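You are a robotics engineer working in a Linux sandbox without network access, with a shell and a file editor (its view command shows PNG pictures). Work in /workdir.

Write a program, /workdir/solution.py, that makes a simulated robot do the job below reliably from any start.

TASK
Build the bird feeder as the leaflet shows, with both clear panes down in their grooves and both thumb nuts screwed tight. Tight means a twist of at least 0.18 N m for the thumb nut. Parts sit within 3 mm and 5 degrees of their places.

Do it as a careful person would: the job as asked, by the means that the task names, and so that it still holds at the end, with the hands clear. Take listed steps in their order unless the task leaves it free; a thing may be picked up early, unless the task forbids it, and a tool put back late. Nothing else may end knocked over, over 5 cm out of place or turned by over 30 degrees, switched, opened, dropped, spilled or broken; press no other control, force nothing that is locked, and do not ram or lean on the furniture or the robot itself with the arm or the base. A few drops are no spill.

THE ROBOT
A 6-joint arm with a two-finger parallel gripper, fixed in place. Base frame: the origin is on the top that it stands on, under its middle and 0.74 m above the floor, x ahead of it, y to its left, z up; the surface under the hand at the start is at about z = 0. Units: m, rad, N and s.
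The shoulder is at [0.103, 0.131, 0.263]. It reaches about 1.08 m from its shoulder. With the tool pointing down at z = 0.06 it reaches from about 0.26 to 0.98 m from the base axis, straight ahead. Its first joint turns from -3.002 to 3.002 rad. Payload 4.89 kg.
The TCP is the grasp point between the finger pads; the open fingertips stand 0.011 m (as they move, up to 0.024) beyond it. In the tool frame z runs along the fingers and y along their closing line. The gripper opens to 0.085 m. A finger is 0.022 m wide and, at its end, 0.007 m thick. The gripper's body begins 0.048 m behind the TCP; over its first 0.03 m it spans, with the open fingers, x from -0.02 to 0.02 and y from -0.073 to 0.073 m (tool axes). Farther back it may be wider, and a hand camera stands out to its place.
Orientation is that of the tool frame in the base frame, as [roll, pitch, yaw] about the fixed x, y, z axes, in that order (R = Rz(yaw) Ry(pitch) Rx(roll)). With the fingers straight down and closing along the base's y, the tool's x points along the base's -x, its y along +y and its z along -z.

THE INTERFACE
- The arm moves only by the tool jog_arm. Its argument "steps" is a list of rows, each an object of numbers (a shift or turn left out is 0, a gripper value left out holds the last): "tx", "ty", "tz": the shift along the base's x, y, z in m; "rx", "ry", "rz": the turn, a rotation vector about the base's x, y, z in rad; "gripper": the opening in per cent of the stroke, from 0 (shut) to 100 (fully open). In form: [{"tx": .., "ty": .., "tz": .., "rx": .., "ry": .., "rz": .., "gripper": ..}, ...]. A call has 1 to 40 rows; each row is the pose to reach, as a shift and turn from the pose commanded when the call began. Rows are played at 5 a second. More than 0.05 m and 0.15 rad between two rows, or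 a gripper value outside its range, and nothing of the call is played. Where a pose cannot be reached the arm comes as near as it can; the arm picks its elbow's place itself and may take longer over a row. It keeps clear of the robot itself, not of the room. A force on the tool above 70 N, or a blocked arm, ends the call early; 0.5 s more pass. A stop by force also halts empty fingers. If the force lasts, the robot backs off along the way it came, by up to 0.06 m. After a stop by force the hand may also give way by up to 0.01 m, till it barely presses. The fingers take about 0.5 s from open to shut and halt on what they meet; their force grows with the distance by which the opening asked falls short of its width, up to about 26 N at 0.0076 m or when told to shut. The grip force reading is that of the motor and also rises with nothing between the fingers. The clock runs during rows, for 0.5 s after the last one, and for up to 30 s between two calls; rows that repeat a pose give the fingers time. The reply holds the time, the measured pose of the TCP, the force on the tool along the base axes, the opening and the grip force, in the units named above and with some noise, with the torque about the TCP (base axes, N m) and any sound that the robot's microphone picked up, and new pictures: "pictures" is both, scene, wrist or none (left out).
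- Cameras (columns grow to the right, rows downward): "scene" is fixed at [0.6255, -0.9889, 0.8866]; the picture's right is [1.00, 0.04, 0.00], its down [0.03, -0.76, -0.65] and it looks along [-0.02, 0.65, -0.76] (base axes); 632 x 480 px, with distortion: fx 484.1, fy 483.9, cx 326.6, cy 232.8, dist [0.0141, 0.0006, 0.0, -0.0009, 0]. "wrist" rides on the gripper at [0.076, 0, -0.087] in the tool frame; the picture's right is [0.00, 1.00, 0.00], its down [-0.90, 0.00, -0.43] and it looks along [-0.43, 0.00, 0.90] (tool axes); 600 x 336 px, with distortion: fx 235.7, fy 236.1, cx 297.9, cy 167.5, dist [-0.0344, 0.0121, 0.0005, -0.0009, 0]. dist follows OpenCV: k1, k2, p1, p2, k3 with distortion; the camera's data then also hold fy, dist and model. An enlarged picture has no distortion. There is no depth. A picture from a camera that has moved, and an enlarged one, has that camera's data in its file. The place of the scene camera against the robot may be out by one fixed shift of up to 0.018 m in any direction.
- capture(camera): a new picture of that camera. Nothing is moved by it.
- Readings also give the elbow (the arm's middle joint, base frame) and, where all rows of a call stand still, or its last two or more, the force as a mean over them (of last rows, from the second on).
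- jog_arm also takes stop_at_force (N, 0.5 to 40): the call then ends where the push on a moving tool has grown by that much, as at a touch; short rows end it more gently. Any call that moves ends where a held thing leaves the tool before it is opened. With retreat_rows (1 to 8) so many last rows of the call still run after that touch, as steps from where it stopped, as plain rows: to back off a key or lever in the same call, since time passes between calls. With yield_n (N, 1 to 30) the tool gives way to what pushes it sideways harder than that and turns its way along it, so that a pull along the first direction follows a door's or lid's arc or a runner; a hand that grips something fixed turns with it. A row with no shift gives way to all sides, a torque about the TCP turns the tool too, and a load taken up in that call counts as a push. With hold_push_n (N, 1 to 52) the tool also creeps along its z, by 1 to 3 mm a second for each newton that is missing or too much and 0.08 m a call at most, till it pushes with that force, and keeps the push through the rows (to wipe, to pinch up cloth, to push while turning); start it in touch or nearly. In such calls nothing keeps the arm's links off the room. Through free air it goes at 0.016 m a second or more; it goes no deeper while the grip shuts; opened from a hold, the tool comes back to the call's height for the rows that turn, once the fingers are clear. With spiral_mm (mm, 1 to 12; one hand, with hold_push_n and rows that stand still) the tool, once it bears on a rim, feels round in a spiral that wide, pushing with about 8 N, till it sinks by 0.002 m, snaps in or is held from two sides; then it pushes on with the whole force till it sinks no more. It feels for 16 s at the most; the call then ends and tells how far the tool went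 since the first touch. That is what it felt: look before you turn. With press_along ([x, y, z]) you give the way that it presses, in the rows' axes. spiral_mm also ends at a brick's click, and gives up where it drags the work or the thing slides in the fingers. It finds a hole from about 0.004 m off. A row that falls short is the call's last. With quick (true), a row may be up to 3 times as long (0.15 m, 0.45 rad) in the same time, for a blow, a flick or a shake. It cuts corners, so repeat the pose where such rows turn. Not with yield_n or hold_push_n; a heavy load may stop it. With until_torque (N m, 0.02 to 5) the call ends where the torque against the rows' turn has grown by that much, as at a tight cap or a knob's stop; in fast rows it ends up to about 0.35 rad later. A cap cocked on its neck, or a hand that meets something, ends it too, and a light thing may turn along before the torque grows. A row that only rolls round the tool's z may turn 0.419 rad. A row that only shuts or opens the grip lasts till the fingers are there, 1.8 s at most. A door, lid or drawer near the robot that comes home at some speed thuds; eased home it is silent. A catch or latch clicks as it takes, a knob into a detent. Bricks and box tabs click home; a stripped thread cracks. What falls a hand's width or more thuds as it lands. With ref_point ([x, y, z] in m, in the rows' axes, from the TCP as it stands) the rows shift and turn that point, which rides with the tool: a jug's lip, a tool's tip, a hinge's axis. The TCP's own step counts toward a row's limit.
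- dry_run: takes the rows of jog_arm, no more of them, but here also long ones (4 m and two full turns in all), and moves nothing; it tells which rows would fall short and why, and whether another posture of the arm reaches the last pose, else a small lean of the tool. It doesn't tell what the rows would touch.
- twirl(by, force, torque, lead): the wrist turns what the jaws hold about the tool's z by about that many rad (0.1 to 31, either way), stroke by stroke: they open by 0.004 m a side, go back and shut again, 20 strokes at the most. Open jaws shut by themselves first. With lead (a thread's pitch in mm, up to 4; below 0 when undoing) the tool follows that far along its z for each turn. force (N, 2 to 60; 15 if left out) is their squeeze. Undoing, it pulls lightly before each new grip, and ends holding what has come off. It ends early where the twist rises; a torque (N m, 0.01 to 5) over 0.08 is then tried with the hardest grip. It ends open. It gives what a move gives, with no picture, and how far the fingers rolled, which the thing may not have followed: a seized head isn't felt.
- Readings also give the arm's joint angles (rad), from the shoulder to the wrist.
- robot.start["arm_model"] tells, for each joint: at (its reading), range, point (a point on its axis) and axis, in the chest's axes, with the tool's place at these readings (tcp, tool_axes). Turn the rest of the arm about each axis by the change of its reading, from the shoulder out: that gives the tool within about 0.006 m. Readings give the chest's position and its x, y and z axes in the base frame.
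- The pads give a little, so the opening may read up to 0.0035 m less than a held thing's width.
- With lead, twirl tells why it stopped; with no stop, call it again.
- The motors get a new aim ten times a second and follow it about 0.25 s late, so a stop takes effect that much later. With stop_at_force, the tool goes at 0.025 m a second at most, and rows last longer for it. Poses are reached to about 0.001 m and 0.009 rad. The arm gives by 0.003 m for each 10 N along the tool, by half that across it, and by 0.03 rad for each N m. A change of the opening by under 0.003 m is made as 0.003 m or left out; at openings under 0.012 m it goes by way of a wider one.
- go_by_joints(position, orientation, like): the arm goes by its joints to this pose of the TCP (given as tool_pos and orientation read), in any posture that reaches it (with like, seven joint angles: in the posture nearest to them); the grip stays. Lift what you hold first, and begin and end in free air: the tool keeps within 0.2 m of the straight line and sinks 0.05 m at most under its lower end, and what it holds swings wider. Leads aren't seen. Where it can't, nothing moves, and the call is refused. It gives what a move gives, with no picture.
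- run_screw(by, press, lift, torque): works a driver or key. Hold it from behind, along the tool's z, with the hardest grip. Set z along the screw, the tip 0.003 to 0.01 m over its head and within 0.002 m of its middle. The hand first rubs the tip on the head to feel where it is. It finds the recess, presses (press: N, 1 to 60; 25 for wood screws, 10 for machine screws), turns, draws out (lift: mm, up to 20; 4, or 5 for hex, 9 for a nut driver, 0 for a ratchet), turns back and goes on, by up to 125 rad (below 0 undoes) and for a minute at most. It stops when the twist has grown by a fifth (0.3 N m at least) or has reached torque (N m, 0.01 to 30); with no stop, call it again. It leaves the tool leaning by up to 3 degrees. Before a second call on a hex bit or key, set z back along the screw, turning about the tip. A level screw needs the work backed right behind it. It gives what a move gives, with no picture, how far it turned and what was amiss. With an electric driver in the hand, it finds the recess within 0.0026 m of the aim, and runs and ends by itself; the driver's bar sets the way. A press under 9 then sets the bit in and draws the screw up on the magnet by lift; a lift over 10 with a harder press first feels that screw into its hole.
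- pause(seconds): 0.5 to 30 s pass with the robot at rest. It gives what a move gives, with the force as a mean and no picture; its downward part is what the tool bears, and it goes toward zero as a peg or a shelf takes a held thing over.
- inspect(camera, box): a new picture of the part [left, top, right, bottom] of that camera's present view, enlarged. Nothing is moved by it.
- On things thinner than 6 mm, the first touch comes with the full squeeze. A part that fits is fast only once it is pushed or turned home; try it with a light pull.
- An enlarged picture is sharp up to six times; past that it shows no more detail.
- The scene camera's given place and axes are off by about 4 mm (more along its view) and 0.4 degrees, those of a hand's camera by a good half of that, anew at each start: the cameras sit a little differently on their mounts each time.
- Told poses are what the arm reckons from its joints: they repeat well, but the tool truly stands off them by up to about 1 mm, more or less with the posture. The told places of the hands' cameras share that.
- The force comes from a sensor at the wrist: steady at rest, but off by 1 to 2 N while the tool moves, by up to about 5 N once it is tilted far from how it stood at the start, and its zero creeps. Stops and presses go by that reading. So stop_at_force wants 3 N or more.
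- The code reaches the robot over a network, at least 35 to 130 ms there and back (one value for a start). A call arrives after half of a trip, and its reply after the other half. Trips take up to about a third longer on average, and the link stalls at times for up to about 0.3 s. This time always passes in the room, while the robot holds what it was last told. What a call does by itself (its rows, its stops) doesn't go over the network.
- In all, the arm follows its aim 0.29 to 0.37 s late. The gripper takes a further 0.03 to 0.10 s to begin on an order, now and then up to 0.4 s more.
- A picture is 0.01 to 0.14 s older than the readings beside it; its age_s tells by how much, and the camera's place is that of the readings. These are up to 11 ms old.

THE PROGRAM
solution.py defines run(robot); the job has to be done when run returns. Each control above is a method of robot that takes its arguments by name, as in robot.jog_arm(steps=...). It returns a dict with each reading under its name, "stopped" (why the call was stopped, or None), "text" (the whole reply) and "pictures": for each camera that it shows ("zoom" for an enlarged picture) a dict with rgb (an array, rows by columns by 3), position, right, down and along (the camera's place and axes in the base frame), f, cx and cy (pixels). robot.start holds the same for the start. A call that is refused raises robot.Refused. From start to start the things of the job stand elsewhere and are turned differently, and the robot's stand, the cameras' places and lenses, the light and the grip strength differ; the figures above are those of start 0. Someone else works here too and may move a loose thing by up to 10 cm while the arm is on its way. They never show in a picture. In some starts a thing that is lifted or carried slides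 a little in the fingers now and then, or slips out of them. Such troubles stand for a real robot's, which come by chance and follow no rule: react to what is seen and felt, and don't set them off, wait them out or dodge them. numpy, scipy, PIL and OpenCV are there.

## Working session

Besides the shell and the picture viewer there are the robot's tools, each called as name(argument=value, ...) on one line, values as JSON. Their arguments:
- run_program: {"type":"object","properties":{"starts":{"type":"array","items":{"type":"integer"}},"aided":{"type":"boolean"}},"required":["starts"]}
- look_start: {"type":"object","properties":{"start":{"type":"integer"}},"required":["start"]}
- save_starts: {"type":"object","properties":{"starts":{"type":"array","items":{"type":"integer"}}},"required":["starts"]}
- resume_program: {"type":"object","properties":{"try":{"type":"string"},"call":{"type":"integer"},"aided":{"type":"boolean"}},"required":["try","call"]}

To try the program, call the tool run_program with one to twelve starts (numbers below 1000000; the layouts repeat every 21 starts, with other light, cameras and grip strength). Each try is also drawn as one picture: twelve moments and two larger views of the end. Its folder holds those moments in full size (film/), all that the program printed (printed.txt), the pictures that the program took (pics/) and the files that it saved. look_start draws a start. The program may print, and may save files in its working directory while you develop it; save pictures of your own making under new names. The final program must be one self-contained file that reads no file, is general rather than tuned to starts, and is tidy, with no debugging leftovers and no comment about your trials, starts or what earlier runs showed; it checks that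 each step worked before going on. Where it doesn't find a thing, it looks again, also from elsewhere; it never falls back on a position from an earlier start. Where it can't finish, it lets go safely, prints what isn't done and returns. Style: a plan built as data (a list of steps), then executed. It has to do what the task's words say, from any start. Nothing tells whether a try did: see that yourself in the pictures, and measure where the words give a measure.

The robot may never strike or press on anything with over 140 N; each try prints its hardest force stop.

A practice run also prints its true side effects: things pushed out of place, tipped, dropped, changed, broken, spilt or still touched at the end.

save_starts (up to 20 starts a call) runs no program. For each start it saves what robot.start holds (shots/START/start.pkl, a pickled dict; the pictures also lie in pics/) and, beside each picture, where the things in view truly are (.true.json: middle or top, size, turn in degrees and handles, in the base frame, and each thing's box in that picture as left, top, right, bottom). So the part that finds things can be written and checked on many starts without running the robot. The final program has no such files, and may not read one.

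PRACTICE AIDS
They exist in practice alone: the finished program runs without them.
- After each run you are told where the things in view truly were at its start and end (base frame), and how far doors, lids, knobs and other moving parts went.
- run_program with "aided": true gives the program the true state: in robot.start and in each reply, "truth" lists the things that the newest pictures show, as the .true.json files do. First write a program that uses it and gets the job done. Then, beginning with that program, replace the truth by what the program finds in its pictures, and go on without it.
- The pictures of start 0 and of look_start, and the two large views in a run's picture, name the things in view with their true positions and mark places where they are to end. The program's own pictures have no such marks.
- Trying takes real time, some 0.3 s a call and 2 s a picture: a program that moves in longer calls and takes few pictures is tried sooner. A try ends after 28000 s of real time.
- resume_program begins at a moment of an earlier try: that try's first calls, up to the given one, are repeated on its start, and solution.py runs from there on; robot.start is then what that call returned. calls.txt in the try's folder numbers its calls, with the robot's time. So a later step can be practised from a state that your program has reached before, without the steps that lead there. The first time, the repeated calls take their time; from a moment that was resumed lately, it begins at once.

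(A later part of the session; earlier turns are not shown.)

```bash
cd /workdir; cat src/30_views.py src/35_search.py
```

```text
# ---------------------------------------------------------------- pictures

# Hue and its spread in degrees, then the least and the most depth of colour.
COLOURS = {"brown": (47, 8, 0.28, 0.9), "wood": (62, 11, 0.13, 0.65), "red": (14, 14, 0.65, 9),
           "blue": (-138, 22, 0.25, 9), "green": (132, 25, 0.2, 9), "brass": (75, 14, 0.7, 9),
           "glass": (-175, 35, 0.07, 0.25)}
TONES = np.array([[0.3, 1, 0], [0.5, -1, 1], [0.2, 0, -1]], np.float32)     # brightness and two colour differences


def ramp(values, none, full):
    return np.clip((values - none) / (full - none), 0, 1)


def told_place(picture):
    left, _, right = np.linalg.svd(np.column_stack([picture[name] for name in ("right", "down", "along")]))
    return pose(picture["position"], left @ right)


class Mount:
    """How a camera sits on what carries it: as told, and the correction that has been found for that."""

    def __init__(self, told):
        self.told, self.twist = told, np.zeros(6)


class View:
    """A picture with its camera. `screens` are the solids of the robot that block its sight."""

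    def __init__(self, picture, mount, carrier, screens):
        self.told, self.mount, self.screens = carrier @ mount.told, mount, screens
        self.focal = np.array([picture["f"], picture.get("fy", picture["f"])], float)
        self.middle = np.array([picture["cx"], picture["cy"]], float) - 0.5
        self.dist = np.array(picture.get("dist", np.zeros(5)), float)
        self.rgb = np.ascontiguousarray(picture["rgb"])
        self.size = np.array(self.rgb.shape[1::-1])
        self.maps, self.news = {}, 1.0

    @property
    def camera(self):
        return twisted(self.told, self.mount.twist)

    @property
    def eye(self):
        return self.camera[:3, 3]

    def project(self, points):
        """Pixels of the points, and whether they lie in the picture."""
        local = apply(inverse(self.camera), points)
        depth = np.maximum(local[..., 2], 0.005)
        x, y = local[..., 0] / depth, local[..., 1] / depth
        if self.dist.any():
            k1, k2, p1, p2, k3 = self.dist
            r = np.minimum(x * x + y * y, 4)
            gain = 1 + r * (k1 + r * (k2 + r * k3))
            x, y = x * gain + 2 * p1 * x * y + p2 * (r + 2 * x * x), y * gain + 2 * p2 * x * y + p1 * (r + 2 * y * y)
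        pixels = np.stack([x, y], -1) * self.focal + self.middle
        return pixels, (local[..., 2] > 0.02) & np.all((pixels > 1) & (pixels < self.size - 2), -1)

    def on_level(self, pixels, height):
        """Where the rays through the pixels meet a level plane."""
        plain = (np.reshape(pixels, (-1, 1, 2)) - self.middle) / self.focal
        plain = cv2.undistortPoints(plain, np.eye(3), self.dist).reshape(-1, 2)
        rays = np.column_stack([plain, np.ones(len(plain))]) @ self.camera[:3, :3].T
        return self.eye + rays * (height - self.eye[2]) / np.minimum(rays[:, 2:], -1e-3)

    def sees(self, points, solids=()):
        seen = self.project(points)[1]
        seen[seen] = ~hidden(self.eye, points[seen], self.screens, grow=1.5 * MM)
        seen[seen] = ~hidden(self.eye, points[seen], solids)
        return seen

    def blurred(self, blur):
        if blur not in self.maps:
            self.maps[blur] = cv2.GaussianBlur(self.rgb.astype(np.float32), (0, 0), blur) + 14
        return self.maps[blur]

    def tones(self):
        """The picture as log brightness and two log colour ratios, which shade and exposure hardly change."""
        return np.log(self.blurred(0.8)) @ TONES

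    def share(self, colour):
        """How much each pixel is of that colour, judged against the grey of the table."""
        if "hue" not in self.maps:
            tones = self.tones()
            some = tones[::3, ::3].reshape(-1, 3)
            some = some[some[:, 0] > min(math.log(60), np.median(some[:, 0]))]
            grey = np.array([np.median(some[:, 0]), 0, 0])
            for within in (0.3, 0.15, 0.08):
                near = some[np.linalg.norm(some[:, 1:] - grey[1:], axis=1) < within]
                grey = np.median(near, 0) if len(near) > 200 else grey
            light, red, yellow = np.moveaxis(tones - grey.astype(np.float32), -1, 0)
            self.maps.update(light=light, hue=np.arctan2(yellow, red) / DEG, depth=np.hypot(red, yellow))
        if colour not in self.maps:
            if colour == "black":
                share = ramp(self.maps["light"], -0.4, -0.75) * ramp(self.maps["depth"], 0.3, 0.15)
            else:
                hue, spread, least, most = COLOURS[colour]
                share = ramp(abs(wrap(self.maps["hue"] - hue, 360)), spread * 1.7, spread)
                share *= ramp(self.maps["depth"], least / 2, least) * ramp(self.maps["depth"], most * 1.4, most)
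            self.maps[colour] = share.astype(np.float32)
        return self.maps[colour]

    def beside(self, things, colour):
        """This view with the edges of known things left out, and that colour counting for little on them."""
        view, share, news = copy.copy(self), self.share(colour).copy(), np.ones(self.size[::-1], np.float32)
        solids = np.concatenate([thing.solids for thing in things])
        for thing in things:
            points, along = outline(thing.kind.shape.edges, thing.T, self.eye)
            seen = self.sees(points, solids)
            if seen.any():
                ends = points[seen, None] + along[seen, None] * np.array([[-2 * MM], [2 * MM]])
                cv2.polylines(news, np.rint(self.project(ends)[0]).astype(np.int32), False, 0.0, 4)
                if thing.kind.shape.colour == colour:
                    hull = cv2.convexHull(np.rint(self.project(thing.skin)[0]).astype(np.int32))
                    share = np.minimum(share, cv2.fillConvexPoly(np.ones_like(share), hull, 0.5))
        view.maps, view.news = {"hue": None, colour: share}, news
        return view

    def edginess(self, spread):
        """For eight directions, how clear an edge runs that way within `spread` pixels."""
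        if ("edges", spread) not in self.maps:
            tones = self.tones()
            across, down = (cv2.Sobel(tones, cv2.CV_32F, *way, scale=1 / 8) for way in ((1, 0), (0, 1)))
            xx, xy, yy = (np.sum(a * b, -1) for a, b in ((across, across), (across, down), (down, down)))
            strength, twice = self.news * (xx + yy) / (xx + yy + 0.04 ** 2), np.arctan2(2 * xy, xx - yy)
            disc = cv2.getStructuringElement(cv2.MORPH_ELLIPSE, (2 * spread + 1,) * 2)
            maps = [strength * np.maximum(-np.cos(twice - k * math.pi / 4), 0) ** 2 for k in range(8)]
            maps = np.array([cv2.GaussianBlur(cv2.dilate(m, disc), (0, 0), 0.5 + spread / 2) for m in maps])
            self.maps["edges", spread] = (maps - 0.5 * np.roll(maps, 4, 0)).astype(np.float16)
        return self.maps["edges", spread]

    def cells(self, points):
        """Row and column of each point, held within the picture."""
        pixels = np.clip(np.rint(self.project(points)[0]), 0, self.size - 1).astype(int)
        return pixels[..., 1], pixels[..., 0]

    def directions(self, points, along):
        """Which of the eight directions each edge takes in the picture."""
        tangent = self.project(points + along * 1e-4)[0] - self.project(points)[0]
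        return np.rint(np.arctan2(tangent[..., 1], tangent[..., 0]) * 8 / math.pi).astype(int) % 8

    def pixels_for(self, length, place):
        """About how many pixels a length takes at that place, as a power of two."""
        return int(2 ** np.clip(round(math.log2(length * self.focal[0] / math.dist(place, self.eye))), 0, 4))

    def edge_offsets(self, points, along, reach):
        """Looks for an edge across each point, up to `reach` m to either side.

        Returns its offset (m), how clear it is, how squarely it is seen, the direction in space that the offset
        measures, and the pixels to a metre.
        """
        pixels = self.project(points)[0]
        slope = np.stack([(self.project(points + step * 1e-5)[0] - pixels) / 1e-5 for step in np.eye(3)], -1)
        tangent = np.einsum("nij,nj->ni", slope, along)
        length = np.linalg.norm(tangent, axis=1)
        tangent = unit(tangent)
        normal = tangent[:, ::-1] * [1, -1]
        measure = np.einsum("ni,nij->nj", normal, slope)
        scale = np.linalg.norm(measure, axis=1)
        span = np.maximum(reach * scale, 2.0)[:, None]
        stride = 0.5 if np.median(span) < 8 else 1.0
        count = int(min(np.percentile(span, 80), 60) / stride) + 3
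        steps = np.arange(-count, count + 1) * stride
        picture, profile = self.blurred(0.8 if stride < 1 else 1.3), 0
        for aside in (-2, 0, 2):
            at = ((pixels + tangent * aside)[:, None] + normal[:, None] * steps[:, None]).astype(np.float32)
            profile = profile + cv2.remap(picture, at, None, cv2.INTER_LINEAR, borderMode=cv2.BORDER_REPLICATE)
        rises = (profile[:, 2:] - profile[:, :-2]) / (2 * stride)
        change = np.linalg.norm(rises / profile.mean(1, keepdims=True) @ TONES, axis=-1)
        contrast = np.linalg.norm(rises[:, 1:-1] / profile[:, 2:-2] @ TONES, axis=-1)
        before, here, after = change[:, :-2], change[:, 1:-1], change[:, 2:]
        steps, strength = steps[2:-2], contrast ** 2 / (contrast ** 2 + 0.03 ** 2)
        worth = strength * np.exp(-(steps / span) ** 2) * ((here >= before) & (here > after) & (abs(steps) <= span))
        best = np.arange(len(points)), worth.argmax(1)
        bend = np.minimum(before[best] + after[best] - 2 * here[best], -1e-6)
        offset = steps[best[1]] + stride * np.clip((before[best] - after[best]) / (2 * bend), -0.5, 0.5)
        clear = ramp(strength[best], 0.1, 0.7) * (worth[best] > 0.03)
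        return offset / scale, clear, np.minimum(length / scale * 1.5, 1), measure / scale[:, None], scale


@dataclass
class Fit:
    T: np.ndarray
    match: float            # share of the edges in sight that were found where the pose puts them
    count: int              # edge points in sight
    colour: float = 0.0     # how much more of the thing's colour lies on it than around it

    @property
    def score(self):
        return self.match + self.colour


def fit(shape, T, views, freedom, reach=4 * MM, others=NO_SOLIDS, frame=None, mount=None, play=np.zeros(6)):
    """Moves a shape from the pose T onto the edges in the views.

    `freedom` is its leeway in the axes of `frame` (its own if left out); `others` are solids that may hide it.
    With `mount`, that camera's seat is fitted too, with the leeway `play`. Shading makes round flanks look a little
    wider or narrower than they are, so each view gets a free swell for them.
    """
    frame = T if frame is None else frame
    local, seat = inverse(frame) @ T, mount.twist if mount else None
    spread = np.maximum(np.concatenate([freedom, play, np.full(len(views), 0.5 * MM)]), 1e-8)
    state, sight = np.zeros(len(spread)), [None] * len(views)
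    for turn, reach in enumerate([reach] * 2 + [max(reach * 0.7 ** k, 0.8 * MM) for k in range(1, 9)]):
        rows = []
        for i, view in enumerate(views):
            if turn % 4 == 0:
                solids = np.concatenate([shape.solids_at(T), others])
                sight[i] = thinned(shape.edges[view.sees(outline(shape.edges, T, view.eye)[0], solids)], 2500)
            if len(sight[i]):
                points, along = outline(sight[i], T, view.eye)
                offset, clear, facing, measure, scale = view.edge_offsets(points, along, reach)
                moves = [sign * part @ F[:3, :3] for sign, F in ((1, T @ inverse(local)), (-1, view.camera))
                         for part in (measure, np.cross(points - F[:3, 3], measure))]
                outward = unit(points - apply(T, sight[i][:, :3])) * (sight[i][:, 6:] != 0)
                moves.append(np.outer(np.sum(outward * measure, 1), np.arange(len(views)) == i))
                rows.append(np.column_stack([offset, clear, facing, 0.08 * MM + 0.4 / scale, *moves]))
        if not rows:
            return Fit(T, 0.0, 0)
        rows = np.vstack(rows)
        (offset, clear, facing, noise), moves = rows[:, :4].T, rows[:, 4:] * spread
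        change = np.zeros(len(spread))
        for _ in range(4):
            miss = (offset - moves @ change) / (noise + reach / 4)
            trust = clear * facing / (1 + miss ** 2) ** 2 / (3 * noise) ** 2
            change = np.linalg.solve(moves.T * trust @ moves + np.eye(len(spread)),
                                     moves.T @ (trust * offset) - state / spread)
        state[:12] += (change * spread)[:12]
        T = twisted(frame, state[:6]) @ local
        if mount:
            mount.twist = seat + state[6:12]
    found = clear * ramp(abs(offset - moves @ change) / noise, 3, 1.5)
    return Fit(T, float(np.average(found, weights=facing + 1e-9)), len(rows))


# ---------------------------------------------------------------- finding things

ON_TABLE = leeway(10, 10, 0, 0, 0, 5)
ANYHOW = leeway(5, 5, 5, 8, 8, 8)


def sure(found):
    return found.count > 70 and (found.match > 0.42 and found.score > 1.1 or found.match > 0.85)


def surround(skin):
    """Points on the table just outside a thing."""
    ways = np.array([heading(a) for a in np.arange(24) * 15 * DEG])
    corners = skin[np.argmax(skin @ ways.T, 0)] * [1, 1, 0] + ways * 7 * MM
    return np.vstack([corners + (np.roll(corners, 1, 0) - corners) * k for k in (0, 0.33, 0.67)])


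def likeness(shape, T, views, others, offsets=np.zeros((1, 3)), slack=2 * MM):
    """How well the shape's edges and its colours agree with the views, at T moved by each of the offsets."""
    solids = np.concatenate([shape.solids_at(T), others])
    around = surround(apply(T, shape.skin))
    total, weights = np.zeros((2, len(offsets))), 0.0
    for view in views:
        points, along = outline(thinned(shape.edges, 160), T, view.eye)
        seen = view.sees(points, solids)
        if seen.sum() < 12:
            continue
        points, along = points[seen], along[seen]
        edges = view.edginess(view.pixels_for(slack, points.mean(0)))
        edges = edges[(view.directions(points, along), *view.cells(points + offsets[:, None]))].mean(1, dtype=float)
        colours = []
        for colour, paint in shape.paint.items():
            inside, outside = apply(T, thinned(paint, 40)), around[view.sees(around, solids)]
            inside = inside[view.sees(inside, others)]
            if len(inside) > 4 and (colour != "glass" or len(shape.paint) == 1):
                shares = [view.share(colour)[view.cells(p + offsets[:, None])].sum(1) / max(len(p), 1)
                          for p in (inside, outside)]
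                colours.append(shares[0] - shares[1])
        weight = seen.mean() * min(view.focal[0] / math.dist(points.mean(0), view.eye), 1000)
        total += weight * np.array([edges, np.mean(colours, 0) if colours else edges])
        weights += weight
    return total / max(weights, 1e-9)


def spots(shape, views, others, centre, radius, most):
    """Places near the centre where the views show the shape's colour."""
    size = np.ptp(shape.skin[:, :2], axis=0).min()
    step = float(np.clip(size / 5, 5 * MM, 15 * MM))
    grid = square(radius + size, step) + [*centre[:2], shape.paint[shape.colour][:, 2].mean()]
    points = grid.reshape(-1, 3)
    shown, looks = np.zeros(len(points)), np.zeros(len(points))
    for view in views:
        seen = view.project(points)[1]
        share = view.share(shape.colour)[view.cells(points)] * seen
        tinted = share > 0.2
        behind = view.eye + (points[tinted] - view.eye) * view.eye[2] / (view.eye[2] - points[0, 2])
        seen[tinted] = view.sees(behind, others)
        weight = seen / np.linalg.norm(points - view.eye, axis=1) ** 2
        shown, looks = shown + share * weight, looks + weight
    shown = (shown / np.maximum(looks, 1e-9)).reshape(grid.shape[:2])
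    shown = ndimage.gaussian_filter(shown, size / 4 / step) - 0.7 * ndimage.gaussian_filter(shown, size / step)
    within = np.linalg.norm(grid[..., :2] - centre[:2], axis=-1) < radius + size / 2
    peaks = np.argwhere((shown == ndimage.maximum_filter(shown, 5)) & (shown > 0.05) & within)
    return [grid[i, j] * [1, 1, 0] for i, j in sorted(peaks, key=lambda p: -shown[tuple(p)])[:most]]


def match_near(shape, yaws, views, others, place, radius):
    """The best fit of the shape, upright on the table and turned by one of the yaws, around a place."""
    around = place + square(radius + shape.radius / 2, radius + shape.radius / 2).reshape(-1, 3) + UP * 0.01
    views = sorted((view for view in views if view.sees(around, others).any()),
                   key=lambda view: math.dist(view.eye, place) + (not view.sees(around[4:5], others)[0]))[:4]
    step, pitch = max(2.5 * MM, radius / 7), yaws[1] - yaws[0] if len(yaws) > 1 else 0.0
    while True:
        offsets, trials = square(radius, step).reshape(-1, 3), []
        for yaw in yaws:
            score = likeness(shape, flat(*place, yaw), views, others, offsets, step * 0.7).sum(0)
            trials.append((score.max(), place + offsets[score.argmax()], yaw))
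        _, place, yaw = max(trials, key=lambda trial: trial[0])
        if step < 4.5 * MM:
            break
        radius, step, yaws = 3.5 * step, step / 3, np.unique(yaw + pitch * np.linspace(-1, 1, 5))
    found = fit(shape, flat(*place, yaw), views, ON_TABLE, max(1.5 * step, 4 * MM), others)
    found.colour = likeness(shape, found.T, views, others)[1, 0]
    return found


def search(shape, turns, views, others, centre, radius, most=6):
    """Fits of the shape upright on the table within the radius of the centre, the best first."""
    size = np.linalg.norm(shape.skin[:, :2], axis=1).max()
    yaws = np.arange(0, 2 * math.pi / turns, max(7 * MM / size, 5 * DEG)) if turns else [0.0]
    fits = [match_near(shape, yaws, views, others, place, max(0.55 * size, 12 * MM))
            for place in spots(shape, views, others, centre, radius, most)]
    return sorted(fits, key=lambda found: -found.score)


class Tumble:
    """Searches for a part that may lie any way on the table or on other things."""

    def __init__(self, kind, views, things):
        self.kind, self.shape, self.relief = kind, kind.shape, Relief(things)
        self.views = [view.beside(things, kind.shape.colour) for view in views]
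        self.random = np.random.default_rng(len(views))

    def dropped(self, places, turns):
        """Poses with the part's middle over the places, lowered until it touches."""
        poses = np.tile(np.eye(4), (len(places), 1, 1))
        poses[:, :3, :3], poses[:, :3, 3] = turns, places - turns @ self.shape.middle
        skin = thinned(self.shape.skin, 90) @ turns.swapaxes(1, 2) + poses[:, None, :3, 3]
        poses[:, 2, 3] += self.relief.sunk(skin)
        return poses

    def scores(self, poses, slack):
        edges, paint = thinned(self.shape.edges, 48), thinned(self.shape.paint[self.shape.colour], 16)
        inside = paint @ poses[:, :3, :3].swapaxes(1, 2) + poses[:, None, :3, 3]
        total, looks = np.zeros(len(poses)), np.zeros(len(poses))
        for view in self.views:
            points, along = outline(edges, poses, view.eye)
            seen = view.project(inside)[1].mean(1)
            maps = view.edginess(view.pixels_for(slack, np.median(poses[:, :3, 3], 0)))
            score = maps[(view.directions(points, along), *view.cells(points))].mean(1, dtype=float)
            total += seen ** 4 * (score + 0.4 * view.share(self.shape.colour)[view.cells(inside)].mean(1))
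            looks += seen ** 4
        return total / np.maximum(looks, 2)

    def scatter(self, centre, radius, count):
        """Random poses, most of them where the views show the part's colour."""
        places = (square(radius, max(radius / 90, 4 * MM)) + centre * [1, 1, 0]).reshape(-1, 3)
        places[:, 2] = self.relief.under(places) + 8 * MM
        seen = np.array([view.project(places)[1] for view in self.views])
        shown = np.array([view.share(self.shape.colour)[view.cells(places)] for view in self.views])
        chance = ((seen * shown).sum(0) / np.maximum(seen.sum(0), 2)) ** 3
        chance += 0.02 * np.exp(-np.sum((places - centre)[:, :2] ** 2, 1) / 0.1 ** 2)
        places = self.random.choice(places, count, p=chance / chance.sum())
        places += self.random.normal(0, self.shape.radius / 3, (count, 3))
        rests = self.random.choice(np.array(self.kind.rests)[:, :3, :3], count)
        tilts = self.random.normal(0, 1, (count, 3)) * self.random.choice([0, 0, 0.15, 0.6], (count, 1))
        yaws = np.outer(self.random.uniform(0, 2 * math.pi, count), UP)
        return self.dropped(places, (Rotation.from_rotvec(tilts) * Rotation.from_rotvec(yaws)).as_matrix() @ rests)

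    def climb(self, poses, slack, tries):
        """Each pose moved to the best of some random ones around it, the best first."""
        poses = np.repeat(poses, tries, 0)
        moved = (np.arange(len(poses)) % tries > 0)[:, None]
        shifts, turns = self.random.normal(0, slack, (2, len(poses), 3)) * moved
        turns[:, :2] *= self.random.random((len(poses), 1)) < 0.5
        turns = Rotation.from_rotvec(turns * 1.3 / self.shape.radius).as_matrix() @ poses[:, :3, :3]
        poses = self.dropped(poses[:, :3, :3] @ self.shape.middle + poses[:, :3, 3] + shifts, turns)
        scores = np.concatenate([self.scores(part, slack) for part in np.array_split(poses, len(poses) // 3000 + 1)])
        best = scores.reshape(-1, tries).argmax(1) + np.arange(0, len(poses), tries)
        return poses[best[np.argsort(-scores[best])]]

    def candidates(self, centre, radius, most=8):
        """The likeliest poses that differ from one another."""
        slack = min(self.shape.radius / 4, 9 * MM)
        poses = self.climb(self.scatter(centre, radius, 24000), slack, 1)
        for count, share in ((600, 1), (400, 1), (300, 0.7), (200, 0.5), (120, 0.35), (80, 0.25), (60, 0.2)):
            poses = self.climb(poses[:count], max(slack * share, 1.2 * MM), 12)
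        chosen = []
        for T in poses:
            gaps = (apart(self.kind.nearest(T, U), U) for U in chosen)
            if len(chosen) < most and all(distance > 5 * MM or angle > 8 * DEG for distance, angle in gaps):
                chosen.append(T)
        return chosen
```

```bash
cd /workdir; cat src/40_body.py src/45_arm.py src/50_bench.py src/55_plan.py
```

```text
# ---------------------------------------------------------------- the robot's body

STROKE = 85 * MM
PIVOT = np.array([0.06, 0.0, 0.263])            # where the first two joint axes cross
UPPER_ARM, FOREARM, SIDESTEP, WRIST, HAND = 0.425, 0.392, 0.134, 0.1, 0.242
PEDESTAL = Kind("robot's stand", Shape().cylinder((0, 0), 128, 0, 20).box((-135, 152), (-222, 137), (68, 102))
                .cylinder((60, 0), 80, 102, 330))


def tip_of(gap):
    """How far the fingertips stand beyond the TCP at an opening."""
    return math.sqrt((57 * MM) ** 2 - (gap / 2 - 5.9 * MM) ** 2) - 32.4 * MM


def fingertips(gap):
    """Points on the ends of the fingers, a little back from the faces of the pads."""
    return np.array([(x * MM, k * (gap / 2 + y * MM), tip_of(gap)) for x in (-11, 0, 11) for y in (2, 7.5)
                     for k in (1, -1)])


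@cache
def hand_shape(gap_mm):
    """The gripper with its camera in the tool frame. The first five solids are those that the camera sees."""
    half, tip = gap_mm / 2, tip_of(gap_mm * MM) / MM
    s = Shape()
    for k in (1, -1):
        finger = [(half, tip - 38), (half + 12.5, tip - 38), (half + 12.5, tip - 19), (half + 7.5, tip), (half, tip)]
        links = [(12, -85), (66 + half / 6, -85), (66 + half / 6, -60), (half + 34, tip - 46), (half + 14, tip - 34),
                 (half + 2, tip - 38)]
        for corners, width in ((finger, 11), (links, 19.5)):
            s.prism([(k * y, z) for y, z in corners][::k], -width, width, ALONG_X)
    s.prism([(-38, -84), (38, -84), (38, -68), (19, -48), (-19, -48), (-38, -68)], -20, 20, ALONG_X)
    s.box((-54, -30), (-18, 18), (-120, -84)).cylinder((0, 0), 38, -200, -84)
    s.prism([(73, -116), (96, -105), (85, -83), (62, -94)], -14, 14, ALONG_Y)
    return s.prism([(37, -127), (68, -112), (68, -103), (37, -117)], -6, 6, ALONG_Y)


@cache
def link_shape(length_mm, radius_mm):
    return Shape().cylinder((0, 0), radius_mm, -radius_mm, length_mm + radius_mm)


class Posture:
    """How the arm stands with the tool at T. It is false where the arm can't stand so."""

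    def __init__(self, T):
        self.T, self.wrist = T, T[:3, 3] - HAND * T[:3, 2]
        radius = max(math.hypot(*(self.wrist - PIVOT)[:2]), SIDESTEP)
        self.swing = math.atan2(*(self.wrist - PIVOT)[1::-1]) - math.asin(SIDESTEP / radius)
        self.ahead, self.side = heading(self.swing), heading(self.swing + math.pi / 2)
        self.link = unit((T[:3, 2] @ self.ahead) * UP - T[2, 2] * self.ahead)
        self.knuckle = self.wrist - WRIST * self.link - SIDESTEP * self.side
        out = self.knuckle - PIVOT
        self.bend = math.acos(min(max((out @ out - UPPER_ARM ** 2 - FOREARM ** 2) / (2 * UPPER_ARM * FOREARM), -1), 1))
        self.rise = math.atan2(out[2], out @ self.ahead)
        self.rise += math.atan2(FOREARM * math.sin(self.bend), UPPER_ARM + FOREARM * math.cos(self.bend))
        self.roll = math.atan2(T[:3, 1] @ self.link, -T[:3, 0] @ self.link)
        steepest = np.interp(self.swing / DEG, (20, 35, 70, 95), (150, 105, 105, 96)) * DEG
        self.spare = min(radius - min(max(0.645 - self.wrist[2], 0.21), 0.295), 0.4 * (steepest - self.rise),
                         math.hypot(*(T[:3, 3] - PIVOT)[:2]) - 0.125)

    def __bool__(self):
        return bool(self.spare > 0 and 0.15 < self.bend < 2.8 and abs(self.roll) < 3.02 and abs(self.swing) < 2.9)

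    def strain(self):
        """Grows toward the ends of the arm's range."""
        return (12 * max(0.5 - self.bend, 0) + 0.2 * abs(self.roll) + 4 * max(abs(self.roll) - 2.7, 0)
                + 60 * max(0.02 - self.spare, 0))

    def links(self):
        """Ends and radius of each link."""
        elbow = PIVOT + UPPER_ARM * (self.ahead * math.cos(self.rise) + UP * math.sin(self.rise))
        aside, down = SIDESTEP * self.side, self.T[:3, 2]
        return ((PIVOT + aside, elbow + aside, 0.062), (elbow + aside, elbow, 0.065), (elbow, self.knuckle, 0.05),
                (self.knuckle, self.knuckle + aside, 0.05),
                (self.knuckle + aside - 0.02 * self.link, self.wrist, 0.048),
                (self.wrist - 0.02 * down, self.wrist + 0.06 * down, 0.048))

    def balls(self):
        """Centres and radii that cover the links."""
        balls = np.vstack([np.linspace([*a, size], [*b, size], int(math.dist(a, b) / 0.04) + 2)
                           for a, b, size in self.links()])
        return balls[:, :3], balls[:, 3]

    def solids(self):
        found = []
        for a, b, size in self.links():
            across = unit(np.cross(b - a, (0.6, 0.3, 0.1)))
            T = pose(a, np.column_stack([across, np.cross(unit(b - a), across), unit(b - a)]))
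            found.append(link_shape(round(math.dist(a, b) / MM), size / MM + 8).solids_at(T))
        return np.concatenate(found)


# ---------------------------------------------------------------- moving and looking

class Arm:
    """Drives the robot and keeps its latest readings."""

    def __init__(self, robot):
        self.robot = robot
        pictures = self.note(robot.start)["pictures"]
        self.mounts = {"wrist": Mount(inverse(self.T) @ told_place(pictures["wrist"])),
                       "scene": Mount(told_place(pictures["scene"]))}
        self.overview = self.view("scene", pictures["scene"])

    def call(self, control, **arguments):
        try:
            return getattr(self.robot, control)(**arguments)
        except self.robot.Refused as refusal:
            raise Trouble(f"{control} was refused: {refusal}") from refusal

    def note(self, reply, aim=None):
        """Takes in a reply. Rows count from the commanded pose, which is tracked through the readings."""
        self.T = pose(reply["tool_pos"], Rotation.from_euler("xyz", reply["orientation"]).as_matrix())
        self.gap, self.stopped = reply["finger_gap"], reply["stopped"]
        self.force, self.torque = np.array(reply["contact_force"]), np.array(reply["wrist_torque"])
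        distance, angle = (0, 0) if aim is None else apart(aim, self.T)
        if not self.stopped and (distance > 6 * MM or angle > 3 * DEG):
            self.stopped = "it fell short of its aim"
        if aim is None or self.stopped:
            self.aim, self.moves = self.T, 1
        elif apart(aim, self.aim)[0] > 3 * MM and np.linalg.norm(self.force) < 4:
            self.moves += 1
            self.aim = between(aim, self.T, max(1 / self.moves, 0.12))
        else:
            self.aim = aim
        return reply

    def rows(self, poses, opening=None):
        names = ("tx", "ty", "tz", "rx", "ry", "rz")
        grip = {} if opening is None else {"gripper": float(np.clip(100 * opening / STROKE, 0, 100))}
        rows, last = [], np.zeros(3)
        for T in poses:
            turn = rotvec(T[:3, :3] @ self.aim[:3, :3].T)
            last = min((turn, turn - 2 * math.pi * unit(turn)), key=lambda way: math.dist(way, last))
            rows.append({**dict(zip(names, map(float, (*T[:3, 3] - self.aim[:3, 3], *last)))), **grip})
        return rows

    def reaches(self, poses):
        """Whether the robot itself finds the poses in reach."""
        return not self.call("dry_run", steps=self.rows(thinned(poses, 40))).get("would fall short")

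    def move(self, *poses, opening=None, step=0.045, **options):
        """Goes through the poses in straight pieces. Returns whether it got there unstopped."""
        path = [T for A, B in zip((self.aim,) + poses, poses) for T in straight(A, B, step)]
        path.append(path[-1])
        while path:
            count = next((i for i, T in enumerate(path) if i == 38 or apart(self.aim, T)[1] > 2.8), len(path))
            part, path = path[:count], path[count:]
            self.note(self.call("jog_arm", steps=self.rows(part, opening), **options), part[-1])
            if self.stopped:
                return False
            path = path and straight(self.aim, path[0]) + path[1:]
        return True

    def grip(self, opening):
        self.note(self.call("jog_arm", steps=self.rows([self.aim] * 2, opening)), self.aim)

    def press(self, push, poses, **options):
        """Keeps up a downward push while going through the poses."""
        self.note(self.call("jog_arm", steps=self.rows(poses), hold_push_n=push, press_along=[0.0, 0.0, -1.0], **options))

    def view(self, camera, picture):
        screens = hand_shape(round(self.gap / MM)).solids_at(self.T)
        if camera == "wrist":
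            return View(picture, self.mounts[camera], self.T, screens[:5])
        return View(picture, self.mounts[camera], np.eye(4), np.concatenate([screens, Posture(self.T).solids()]))

    def look(self, camera="wrist"):
        return self.view(camera, self.call("capture", camera=camera)["pictures"][camera])

    def look_closer(self, points, wide=None):
        """An enlarged view of these points: in the present wide wrist view, or else by the scene camera."""
        camera, wide = ("wrist", wide) if wide else ("scene", self.overview)
        pixels = np.clip(wide.project(points)[0], 0, wide.size)
        half = wide.size / 2 * np.clip((np.ptp(pixels, axis=0) / wide.size).max() * 1.15, 1 / 6, 0.9)
        middle = np.clip((pixels.min(0) + pixels.max(0)) / 2, half, wide.size - half)
        box = [int(v) for v in (*(middle - half), *(middle + half))]
        return self.view(camera, self.call("inspect", camera=camera, box=box)["pictures"]["zoom"])

    def look_twice(self, points):
        """A wide wrist view and an enlarged one of the points."""
        wide = self.look()
        return [wide, self.look_closer(points, wide)]


# ---------------------------------------------------------------- what stands where

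@dataclass(eq=False)
class Thing:
    kind: Kind
    local: np.ndarray           # its pose on its carrier
    carrier: "Thing" = None     # the holder or the feeder floor that it moves with; None on the table

    @property
    def T(self):
        return self.carrier.T @ self.local if self.carrier else self.local

    @property
    def place(self):
        return apply(self.T, self.kind.shape.middle)

    @property
    def skin(self):
        return apply(self.T, self.kind.shape.skin)

    @property
    def solids(self):
        return self.kind.shape.solids_at(self.T)

    def put(self, T, carrier=None):
        self.local, self.carrier = inverse(carrier.T) @ T if carrier else T, carrier


def turns_of(kind, T):
    """The kind's like turns; those of a round part at T start where its y is level."""
    return kind.likes if kind.turns else flat(yaw=math.atan2(T[2, 1], T[2, 0])) @ kind.likes


def filled(kind):
    """The shape of a kind together with what it holds."""
    shape = Shape((kind.holds[0][0] if kind.holds else kind).shape.colour).add(kind.shape, np.eye(4))
    for part, T in kind.holds:
        shape.add(part.shape, T)
    return shape


class Bench:
    """All that has been found on the table."""

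    def __init__(self):
        self.pedestal = Thing(PEDESTAL, np.eye(4))
        self.things = [self.pedestal]
        self.lost = []          # parts that are not where they were last seen
        self.table = None       # outline in mm of a stretch that is known to be table

    def add(self, kind, T):
        thing = Thing(kind, T)
        self.things += [thing] + [Thing(part, local, thing) for part, local in kind.holds]
        return thing

    def lose(self, part):
        part.put(part.T)
        self.things = self.but([part])
        self.lost += [part] * (part not in self.lost)

    def regain(self, part, T):
        """Puts a lost part back: in a holder's free place, squarely on the table, or just as it was seen."""
        kind, middle = part.kind, pose(apply(T, part.kind.shape.middle))
        nests = [holder for holder, U in self.vacancies(kind) if math.dist(apply(holder.T @ U, kind.shape.middle),
                                                                           middle[:3, 3]) < 8 * MM]
        for rest, like in product(kind.rests, turns_of(kind, T)):
            up = (T @ like)[:3, :3] @ rest[2, :3]
            U = middle @ pose(turn=rot(np.cross(up, UP))) @ inverse(middle) @ T @ like
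            if up[2] > math.cos(5 * DEG) and abs(U[2, 3] - rest[2, 3]) < 2 * MM:
                T = at_height(U, rest[2, 3])
                break
        part.put(T, next(iter(nests), None))
        self.lost.remove(part)
        self.things.append(part)

    def all(self, kind):
        return [thing for thing in self.things if thing.kind is kind]

    def load(self, carrier):
        return [thing for thing in self.things if thing.carrier is carrier]

    def but(self, without):
        return [thing for thing in self.things if thing not in without]

    def solids(self, without=()):
        return np.concatenate([thing.solids for thing in self.but(without)])

    def group(self, thing):
        """A thing on the table together with what it carries, and their joint shape."""
        things = [thing] + self.load(thing)
        shape = Shape((things[-1] if thing.kind.holds else thing).kind.shape.colour)
        for member in things:
            shape.add(member.kind.shape, inverse(thing.T) @ member.T)
        if shape.colour == "glass":
            shape.colour = thing.kind.shape.colour
        return things, shape

    def vacancies(self, kind):
        """The holders and their free places for that kind of part."""
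        return [(holder, T) for holder in self.things for part, T in holder.kind.holds if part is kind
                and all(math.dist(apply(holder.T @ T, kind.shape.middle)[:2], other.place[:2]) > 15 * MM
                        for other in self.load(holder))]

    def chart_table(self):
        corners = [thing.kind.shape.footprint(thing.T) for thing in self.things[1:] if thing.kind is not LEAFLET]
        self.table = cv2.convexHull(np.vstack(corners))

    def inland(self, point):
        """How far a point is within the stretch that is known to be table."""
        return cv2.pointPolygonTest(self.table, (float(point[0] / MM), float(point[1] / MM)), True) * MM

    def vacant(self, shape, T, without=()):
        """Whether the shape at T keeps off the places of the things that stand on the table."""
        own = shape.footprint(T)
        others = [t.kind.shape.footprint(t.T) for t in self.things[1:] if not t.carrier and t not in without]
        return all(cv2.intersectConvexConvex(own, other)[0] < 0.2 * min(map(cv2.contourArea, (own, other)))
                   for other in others)

    def room(self, points, radii=0.0, without=(), far=0.03):
        """How far balls around the points keep from everything on the table, up to `far`."""
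        radii = np.broadcast_to(radii, len(points))
        low, high = points.min(0) - radii.max(), points.max(0) + radii.max()
        for thing in self.but(without):
            shape, T = thing.kind.shape, thing.T
            middle = apply(T, shape.middle)
            if math.dist(middle, np.clip(middle, low, high)) < shape.radius + far:
                local = (points - T[:3, 3]) @ T[:3, :3]
                outside = np.maximum(shape.bounds[0] - local, local - shape.bounds[1]).max(1)
                near = outside - radii < far
                if near.any():
                    gaps = np.maximum(distances(local[near], shape.solids), outside[near])
                    far = min(far, np.min(gaps - radii[near]))
        return far

    def hand_room(self, T, gap, without=()):
        """The room around hand and arm; the fingertips may come closer to what lies under them."""
        stance = Posture(T)
        if not stance:
            return -1.0
        skin = hand_shape(round(gap / MM)).skin
        points = apply(T, skin) + np.outer(skin[:, 2] > 5 * MM, UP) * 5 * MM
        room = self.room(points, 0.0, without, min(points[:, 2].min(), 0.03))
        if room <= 0:
            return room
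        centres, radii = stance.balls()
        return self.room(centres, radii, (self.pedestal, *without), min(room, np.min(centres[:, 2] - radii)))


# ---------------------------------------------------------------- the leaflet's steps

@dataclass(eq=False)
class Step:
    """A part and its place on the feeder floor, in mm and degrees."""
    kind: Kind
    place: tuple            # x, y, z and turn
    entry: float            # height of the part where it first meets what guides it
    rolls: tuple = (0,)     # how it may be rolled about its length while it is set down
    thread: float = 0.0     # how much of the way down it is screwed

    @cached_property
    def seat(self):
        return flat(*np.multiply(self.place[:3], MM), self.place[3] * DEG) @ self.kind.rests[0]

    @property
    def settings(self):
        """The poses in which the part may be let go of."""
        half = self.kind.shape.bounds[1][1]
        return [shifted(self.seat @ pose(turn=rot((roll * DEG, 0, 0))),
                        UP * (self.thread * MM + half * abs(math.sin(roll * DEG)))) for roll in self.rolls]

    @property
    def travel(self):
        return (self.entry - self.place[2] - self.thread) * MM

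    def holds(self, part, floor, above=0.0):
        """Whether the part is at this place, or so far above it at the most."""
        seat = part.kind.nearest(floor.T @ self.seat, part.T)
        off = part.skin - apply(seat, part.kind.shape.skin)
        return np.linalg.norm(off - UP * np.clip(off[:, 2].mean(), 0, above), axis=1).max() < 3.8 * MM


def pair(kind, x, y, z, turn, entry, **more):
    return [Step(kind, (x, y, z, turn), entry, **more), Step(kind, (-x, -y, z, turn + 180), entry, **more)]


PLAN = [Step(WEDGE, (0, 0, 18, 0), 24, rolls=(7, -7)),      # upright, the hand's camera would meet a rod
        *pair(PERCH, 0, 85, 30, 0, 42),
        *pair(DISH, 128, -45, 6.2, 0, 18),
        *pair(PEG, 128, 45, 5, 0, 18),
        *pair(ROLL, 128, 45, 18, 0, 85),
        *pair(GABLE, 70, 0, 18, 90, 169),
        *pair(PANE, 0, 36, 30, 0, 115),
        Step(ROOF, (0, 0, 89.7, 0), 131),
        *pair(WASHER, 70, 0, 148, 0, 169),
        *pair(NUT, 70, 0, 156.8, 0, 169, thread=7.5)]
PITCH = 1.25                # of the rods, in mm
TWIST = 0.25                # N m, to be safely over the 0.18 that is asked for
```

```bash
cd /workdir; cat src/60_routes.py src/65_grips.py src/67_shifts.py
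```

```text
# ---------------------------------------------------------------- ways for the hand

def within_reach(T):
    """T, drawn in or pushed out just so far that the arm can stand there."""
    out = unit((T[:3, 3] - PIVOT) * [1, 1, 0])
    out *= 1 if Posture(T).spare <= 0 else -1
    return next((U for U in (shifted(T, out * far) for far in np.arange(0, 0.25, 0.005)) if Posture(U)), T)


def sweep(A, B, step, bulge, timing):
    """Poses round the robot from A to B, with the last joint turning the way that is open to it.

    The way bows aside by `bulge`; the hand turns between the two shares of it that `timing` gives.
    """
    ends, leans = [], []
    for T in (A, B):
        stance, out = Posture(T), T[:3, 3] - PIVOT
        about = stance.swing - stance.roll
        facing = about + wrap(math.atan2(-T[0, 1], T[1, 1]) - about)
        ends.append(np.array([math.atan2(out[1], out[0]), math.hypot(*out[:2]), facing]))
        leans.append(pose(turn=rot(-UP * facing) @ T[:3, :3]))
    change, aside = ends[1] - ends[0], unit(np.cross(UP, B[:3, 3] - A[:3, 3]))
    length = math.hypot(change[0] * max(ends[0][1], ends[1][1]), change[1], math.pi * bulge)
    turning = max(abs(change[2]), apart(*leans)[1]) / (timing[1] - timing[0])
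    for share in np.linspace(0, 1, int(max(length / step, turning / 0.12)) + 2):
        (angle, radius, _), turned = ends[0] + change * share, np.interp(share, timing, (0, 1))
        place = PIVOT * [1, 1, 0] + heading(angle) * radius + aside * bulge * math.sin(math.pi * share)
        yield flat(*place, ends[0][2] + change[2] * turned) @ between(*leans, turned)


def routes(bench, A, B, gap, part=None, inhand=None, lowest=0.0):
    """Clear ways from A to B. A part is carried as low as may be, and over the table."""
    without, step = ((part,), 15 * MM) if part else ((), 35 * MM)
    relief = Relief(bench.but(without), 16 * MM if part else 28 * MM)
    load = apply(inhand, part.kind.shape.skin) if part else np.zeros((0, 3))
    body = np.vstack([hand_shape(round(gap / MM)).skin, load])

    def profile(bulge, timing, lowest):
        poses = list(sweep(A, B, step, bulge, timing))
        for _ in range(3):
            need = np.array([max(T[2, 3] + relief.sunk(apply(T, body)) + 20 * MM, lowest) for T in poses])
            need[[0, -1]] = np.maximum(need[[0, -1]], (A[2, 3], B[2, 3]))
            along = np.cumsum([math.dist(T[:2, 3], U[:2, 3]) for T, U in zip(poses[:1] + poses, poses)])
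            heights = np.max(need - 1.5 * abs(along - along[:, None]), 1)
            poses = [within_reach(at_height(T, height)) for T, height in zip(poses, heights)]
        return [A, *poses, B]

    def cost(path):
        risks = [apply(T, load)[:, 2].min() + 0.04 + 2 * max(0.04 - bench.inland(apply(T, load).mean(0)), 0)
                 for T in path]
        return sum((a + b) * (apart(T, U)[0] + 0.03 * apart(T, U)[1])
                   for a, b, T, U in zip(risks, risks[1:], path, path[1:]))

    def clear(path):
        poses = [T for U, V in zip(path, path[1:]) for T in straight(U, V, 0.03)]
        rolls = [Posture(T).roll for T in [A] + poses]
        tight = min(bench.hand_room(T, gap, without) for T in (A, B))
        return abs(np.diff(rolls)).max() < 1 and all(bench.hand_room(T, gap, without) > min(1 * MM, tight - 1 * MM)
                                                     and Posture(T) for T in poses)

    if part:
        styles = [(bulge, timing) for bulge in (0, 0.06, -0.06, 0.12, -0.12) for timing in ((0, 1), (0.35, 0.9))]
        yield from filter(clear, sorted((profile(*style, lowest) for style in styles), key=cost)[:5])
    for height, bulge in ((0, 0), (0, 0.08), (0, -0.08), (0.26, 0), (0.33, 0)):
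        yield from filter(clear, [profile(bulge, (0, 1), max(lowest, height))])


# ---------------------------------------------------------------- grips

HOVER = 14 * MM


@dataclass(eq=False)
class Grip:
    tool: np.ndarray        # the tool in the part's frame
    pinch: Pinch
    cost: float = 0.0

    @property
    def width(self):
        return self.pinch.width * MM

    @property
    def graze(self):
        """The least room for the fingertips; under a thin part they may touch."""
        return min(0.8, self.pinch.depth - 2.1) * MM


@cache
def grips(kind):
    """The hand at every angle about each of the kind's pinches, with the middle or a corner of the pads on it."""
    found = []
    for rank, pinch in enumerate(kind.pinches):
        shallow = min(pinch.depth, 3)
        bites = [(0, pinch.depth, 0), (0, (pinch.depth + shallow) / 2, 0.8)][:1 + (pinch.depth > 5)]
        bites += [(k * (11 - shallow * 5 / 3), shallow, 1.6) for k in (1, -1)]
        for axis in np.outer((1, -1) if kind.turns else (1,), unit(pinch.axis)):
            down = unit(np.cross(axis, (1, 0, 0)))
            for angle in np.arange(48) * 7.5 * DEG:
                H = pose(np.multiply(pinch.point, MM), rot(axis * angle) @ np.column_stack([np.cross(axis, down), axis, down]))
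                found += [Grip(H @ pose((-x * MM, 0, depth * MM - tip_of(pinch.width * MM))), pinch,
                               cost + (rank > 0) * 1.5 + rank * 0.2) for x, depth, cost in bites]
    return found


@dataclass
class Berth:
    """Where a part is to be set down."""
    carrier: Thing          # None for the table
    seats: list             # poses on the carrier, any of which will do
    travel: float = 0.0     # how far it sinks into what guides it

    @property
    def T(self):
        return self.carrier.T if self.carrier else np.eye(4)


@dataclass
class Stance:
    """The hand at a part."""
    cost: float
    index: int              # which of the part's like poses the grip is laid out in
    opening: float
    way: np.ndarray         # the direction from which the hand comes


@dataclass
class Transfer:
    """How a part is taken and set down."""
    grip: Grip
    turn: np.ndarray        # turns the part's frame into the one that the grip is laid out in
    pick: Stance
    berth: Berth
    seat: np.ndarray
    put: Stance

    @property
    def cost(self):
        return self.grip.cost + self.pick.cost + self.put.cost

    def take(self, part):
        return part.T @ self.turn @ self.grip.tool

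    @property
    def hover(self):
        return shifted(self.berth.T @ self.seat @ self.grip.tool, UP * (self.berth.travel + HOVER))


def efforts(grip, frames, kind):
    """How awkwardly the hand would lean with the part at each of the frames; endless where it can't."""
    up = frames[:, 2] @ grip.tool
    tilt, cant = np.arccos(np.clip(-up[:, 2], -1, 1)), np.arcsin(np.minimum(abs(up[:, 1]), 1))
    lowest = np.min(up[:, :3] @ fingertips(grip.width).T, 1) + up[:, 3]
    fine = (tilt < 72 * DEG) & (cant < (65 if kind.turns else 25) * DEG) & (lowest > grip.graze)
    return np.where(fine, tilt / (20 * DEG) + cant / (8 * DEG), np.inf)


def stance(bench, kind, grip, frames, without=(), slanting=False):
    """The best way for the hand to stand at a part that is at one of the frames, or None."""
    tools, effort, best = frames @ grip.tool, efforts(grip, frames, kind), None
    postures = {i: Posture(tools[i]) for i in np.flatnonzero(effort < np.inf)}
    for least, i in sorted((effort[i] + posture.strain(), i) for i, posture in postures.items() if posture)[:30]:
        if best and least > best.cost - 0.3:
            break
        T = tools[i]
        if bench.room(apply(T, fingertips(grip.width)), 0.0, without) < grip.graze:
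            continue
        for narrow, play in enumerate((16 * MM, 9 * MM)):
            gap = min(grip.width + play, STROKE)
            near = bench.hand_room(T, gap, without)
            for slant, way in enumerate([UP] + [-T[:3, 2]] * slanting):
                room = near
                for back in (0.015, 0.035, 0.06):
                    room = room > 2 * MM and min(room, bench.hand_room(shifted(T, way * back), gap, without))
                cost = least + 0.8 * max(6 - room / MM, 0) + narrow + slant
                if room > 2 * MM and (not best or cost < best.cost):
                    best = Stance(cost, i, gap, way)
                if room > 6 * MM:
                    break
            if room > 6 * MM:
                break
    return best


def transfers(bench, part, berth):
    """Ways to bring a part to the berth, the easiest first."""
    kind, ready = part.kind, []
    turns = turns_of(kind, part.T)
    seats = np.concatenate([seat @ turns_of(kind, seat) for seat in berth.seats])
    here, there = part.T @ turns, berth.T @ seats
    bounds = [(grip.cost + efforts(grip, here, kind).min(), grip) for grip in grips(kind)]
    bounds = [(bound + efforts(grip, there, kind).min(), grip) for bound, grip in bounds if bound < np.inf]
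    for bound, grip in sorted((pair for pair in bounds if pair[0] < np.inf), key=lambda pair: pair[0]):
        ready.sort(key=lambda transfer: transfer.cost)
        while ready and ready[0].cost < bound + 1:
            yield ready.pop(0)
        pick = stance(bench, kind, grip, here, slanting=not part.carrier)
        put = pick and stance(bench, kind, grip, there, (part,))
        if put:
            ready.append(Transfer(grip, turns[pick.index], pick, berth, seats[put.index], put))
    yield from sorted(ready, key=lambda transfer: transfer.cost)


def clearings(bench, part, most=3):
    """Free places on the table that are handy for the arm."""
    relief = Relief(bench.but([part]))
    free = np.zeros(relief.heights.shape, np.uint8)
    cv2.fillConvexPoly(free, np.column_stack(relief.cells(bench.table[:, 0] * MM)[::-1]).astype(np.int32), 1)
    room = ndimage.distance_transform_edt(free * (relief.heights == 0)) * relief.CELL
    places = square(relief.HALF * relief.CELL - 1e-9, relief.CELL)
    worth = np.minimum(room, 0.1) - 0.15 * abs(np.linalg.norm((places - PIVOT)[..., :2], axis=-1) - 0.55)
    worth -= 0.04 * np.linalg.norm(places - part.place, axis=-1) + (room < 0.8 * part.kind.shape.radius + 12 * MM)
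    for _ in range(most):
        best = np.unravel_index(worth.argmax(), worth.shape)
        if worth[best] > -0.5:
            yield places[best]
        worth -= np.linalg.norm(places - places[best], axis=-1) < 0.08


def stages(bench, part):
    """Berths where a part can be set down to be taken anew, those nearest to its usual lie first."""
    kind, places = part.kind, list(clearings(bench, part))
    for rank, rest in enumerate(kind.rests):
        if rank < kind.propped:
            for holder, T in bench.vacancies(kind):
                yield Berth(holder, [T @ rest], 20 * MM)
            continue
        for place in places:
            yaws = np.arange(12 if kind.turns or abs(rest[2, 2]) < 0.9 else 1) * 30 * DEG
            seats = [flat(*place, yaw) @ rest for yaw in yaws]
            seats = [T for T in seats if bench.room(apply(T, kind.shape.skin), 0.0, (part,)) > 8 * MM]
            seats = [T for T in seats if math.dist(place[:2], part.place[:2]) > 0.04
                     or apart(kind.nearest(T, part.T), part.T)[1] > 50 * DEG]
            if seats:
                yield Berth(None, seats)


# ---------------------------------------------------------------- parts that no grip reaches

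SKEW = 76 * MM              # between a gable's side and the slope across from it, near the top


def drags(bench, part):
    """Ways to slide a part to a roomier or handier place: the shut hand's pose on its top, and the shift."""
    relief, still = Relief(bench.but([part])), np.zeros(3)
    taken = relief.heights > part.skin[:, 2].min() + 3 * MM
    room = (ndimage.distance_transform_edt(~taken) - ndimage.distance_transform_edt(taken)) * relief.CELL
    top = part.place * [1, 1, 0] + UP * Relief([part]).under(part.place)

    def spare(shift):
        return min(room[relief.cells(part.skin + shift)].min(), bench.inland(top + shift) + 20 * MM)

    def worth(shift):
        awkward = max(abs(math.hypot(*(top + shift - PIVOT)[:2]) - 0.58) - 0.22, 0)
        return min(spare(shift), 0.08) - awkward - 0.1 * np.linalg.norm(shift)

    shifts = [heading(angle * DEG) * far * MM for angle in range(0, 360, 15) for far in (15, 30, 50, 80, 120)]
    shifts = [shift for shift in shifts if worth(shift) > worth(still)
              and min(spare(shift * share) for share in np.linspace(0.1, 1, 10)) >= min(spare(still), 8 * MM)]
    for lean in (0, 15, -15, 30, -30, 45, -45, 60, -60):
        hands = [hand(still, facing * DEG, lean * DEG) for facing in range(0, 360, 20)]
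        hands = [shifted(H, top - apply(H, (-11 * MM * np.sign(lean), 0, tip_of(0)))) for H in hands]
        for H in sorted(filter(Posture, hands), key=lambda H: Posture(H).strain()):
            if all(bench.hand_room(shifted(H, -H[:3, 2] * back), 0.0, (part,)) > 3 * MM for back in (0, 0.03, 0.07)):
                for shift in sorted(shifts, key=worth, reverse=True)[:20]:
                    steps = (shift / 3, shift / 1.5, shift, shift + UP * 0.04)
                    if all(bench.hand_room(shifted(H, step), 0.0, (part,)) > 3 * MM for step in steps):
                        yield H, shift
                        break


def tilts(bench, part):
    """Ways to tip a gable that lies flat up about its foot: the hand's poses, and the gable's last one.

    It is too wide for the fingers, except between one side and the slope across from it.
    """
    down = np.array([0, -np.sign(part.T[2, 1]), 0])
    hinge = part.T @ pose(down * 9 * MM)
    turns = [hinge @ pose(turn=rot(np.cross(down, UP) * angle * DEG)) @ inverse(hinge) for angle in range(0, 91, 5)]
    if abs(part.T[2, 1]) < 0.97 or bench.room(apply(turns[-1], part.skin) + UP * 5 * MM, 0.0, (part,)) < 2 * MM:
        return
    for lean, side, flip in product(np.array([30, 40, 20, 10]) * DEG, (1, -1), (1, -1)):
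        footward = np.array([0.462 * side, 0, -0.887])
        along, upper = (down * math.cos(a) + footward * math.sin(a) for a in (lean, lean + math.pi / 2))
        corner = np.array([-16.4 * side, 0, 89.9]) * MM + down * min(7 - 22 * math.sin(lean), 0) * MM
        tool = part.T @ pose(corner - 11 * MM * upper - tip_of(SKEW) * along,
                             np.column_stack([flip * upper, np.cross(along, flip * upper), along]))
        path = [shifted(tool, UP * 0.05), *(turn @ tool for turn in turns)]
        path.append(shifted(path[-1], -0.05 * (turns[-1] @ part.T)[:3, :3] @ footward))
        rolls = [Posture(T).roll for T in path]
        if abs(np.diff(rolls)).max() < 0.5 and all(bench.hand_room(T, STROKE, (part,)) > 1.5 * MM for T in path):
            yield path, turns[-1] @ part.T
```

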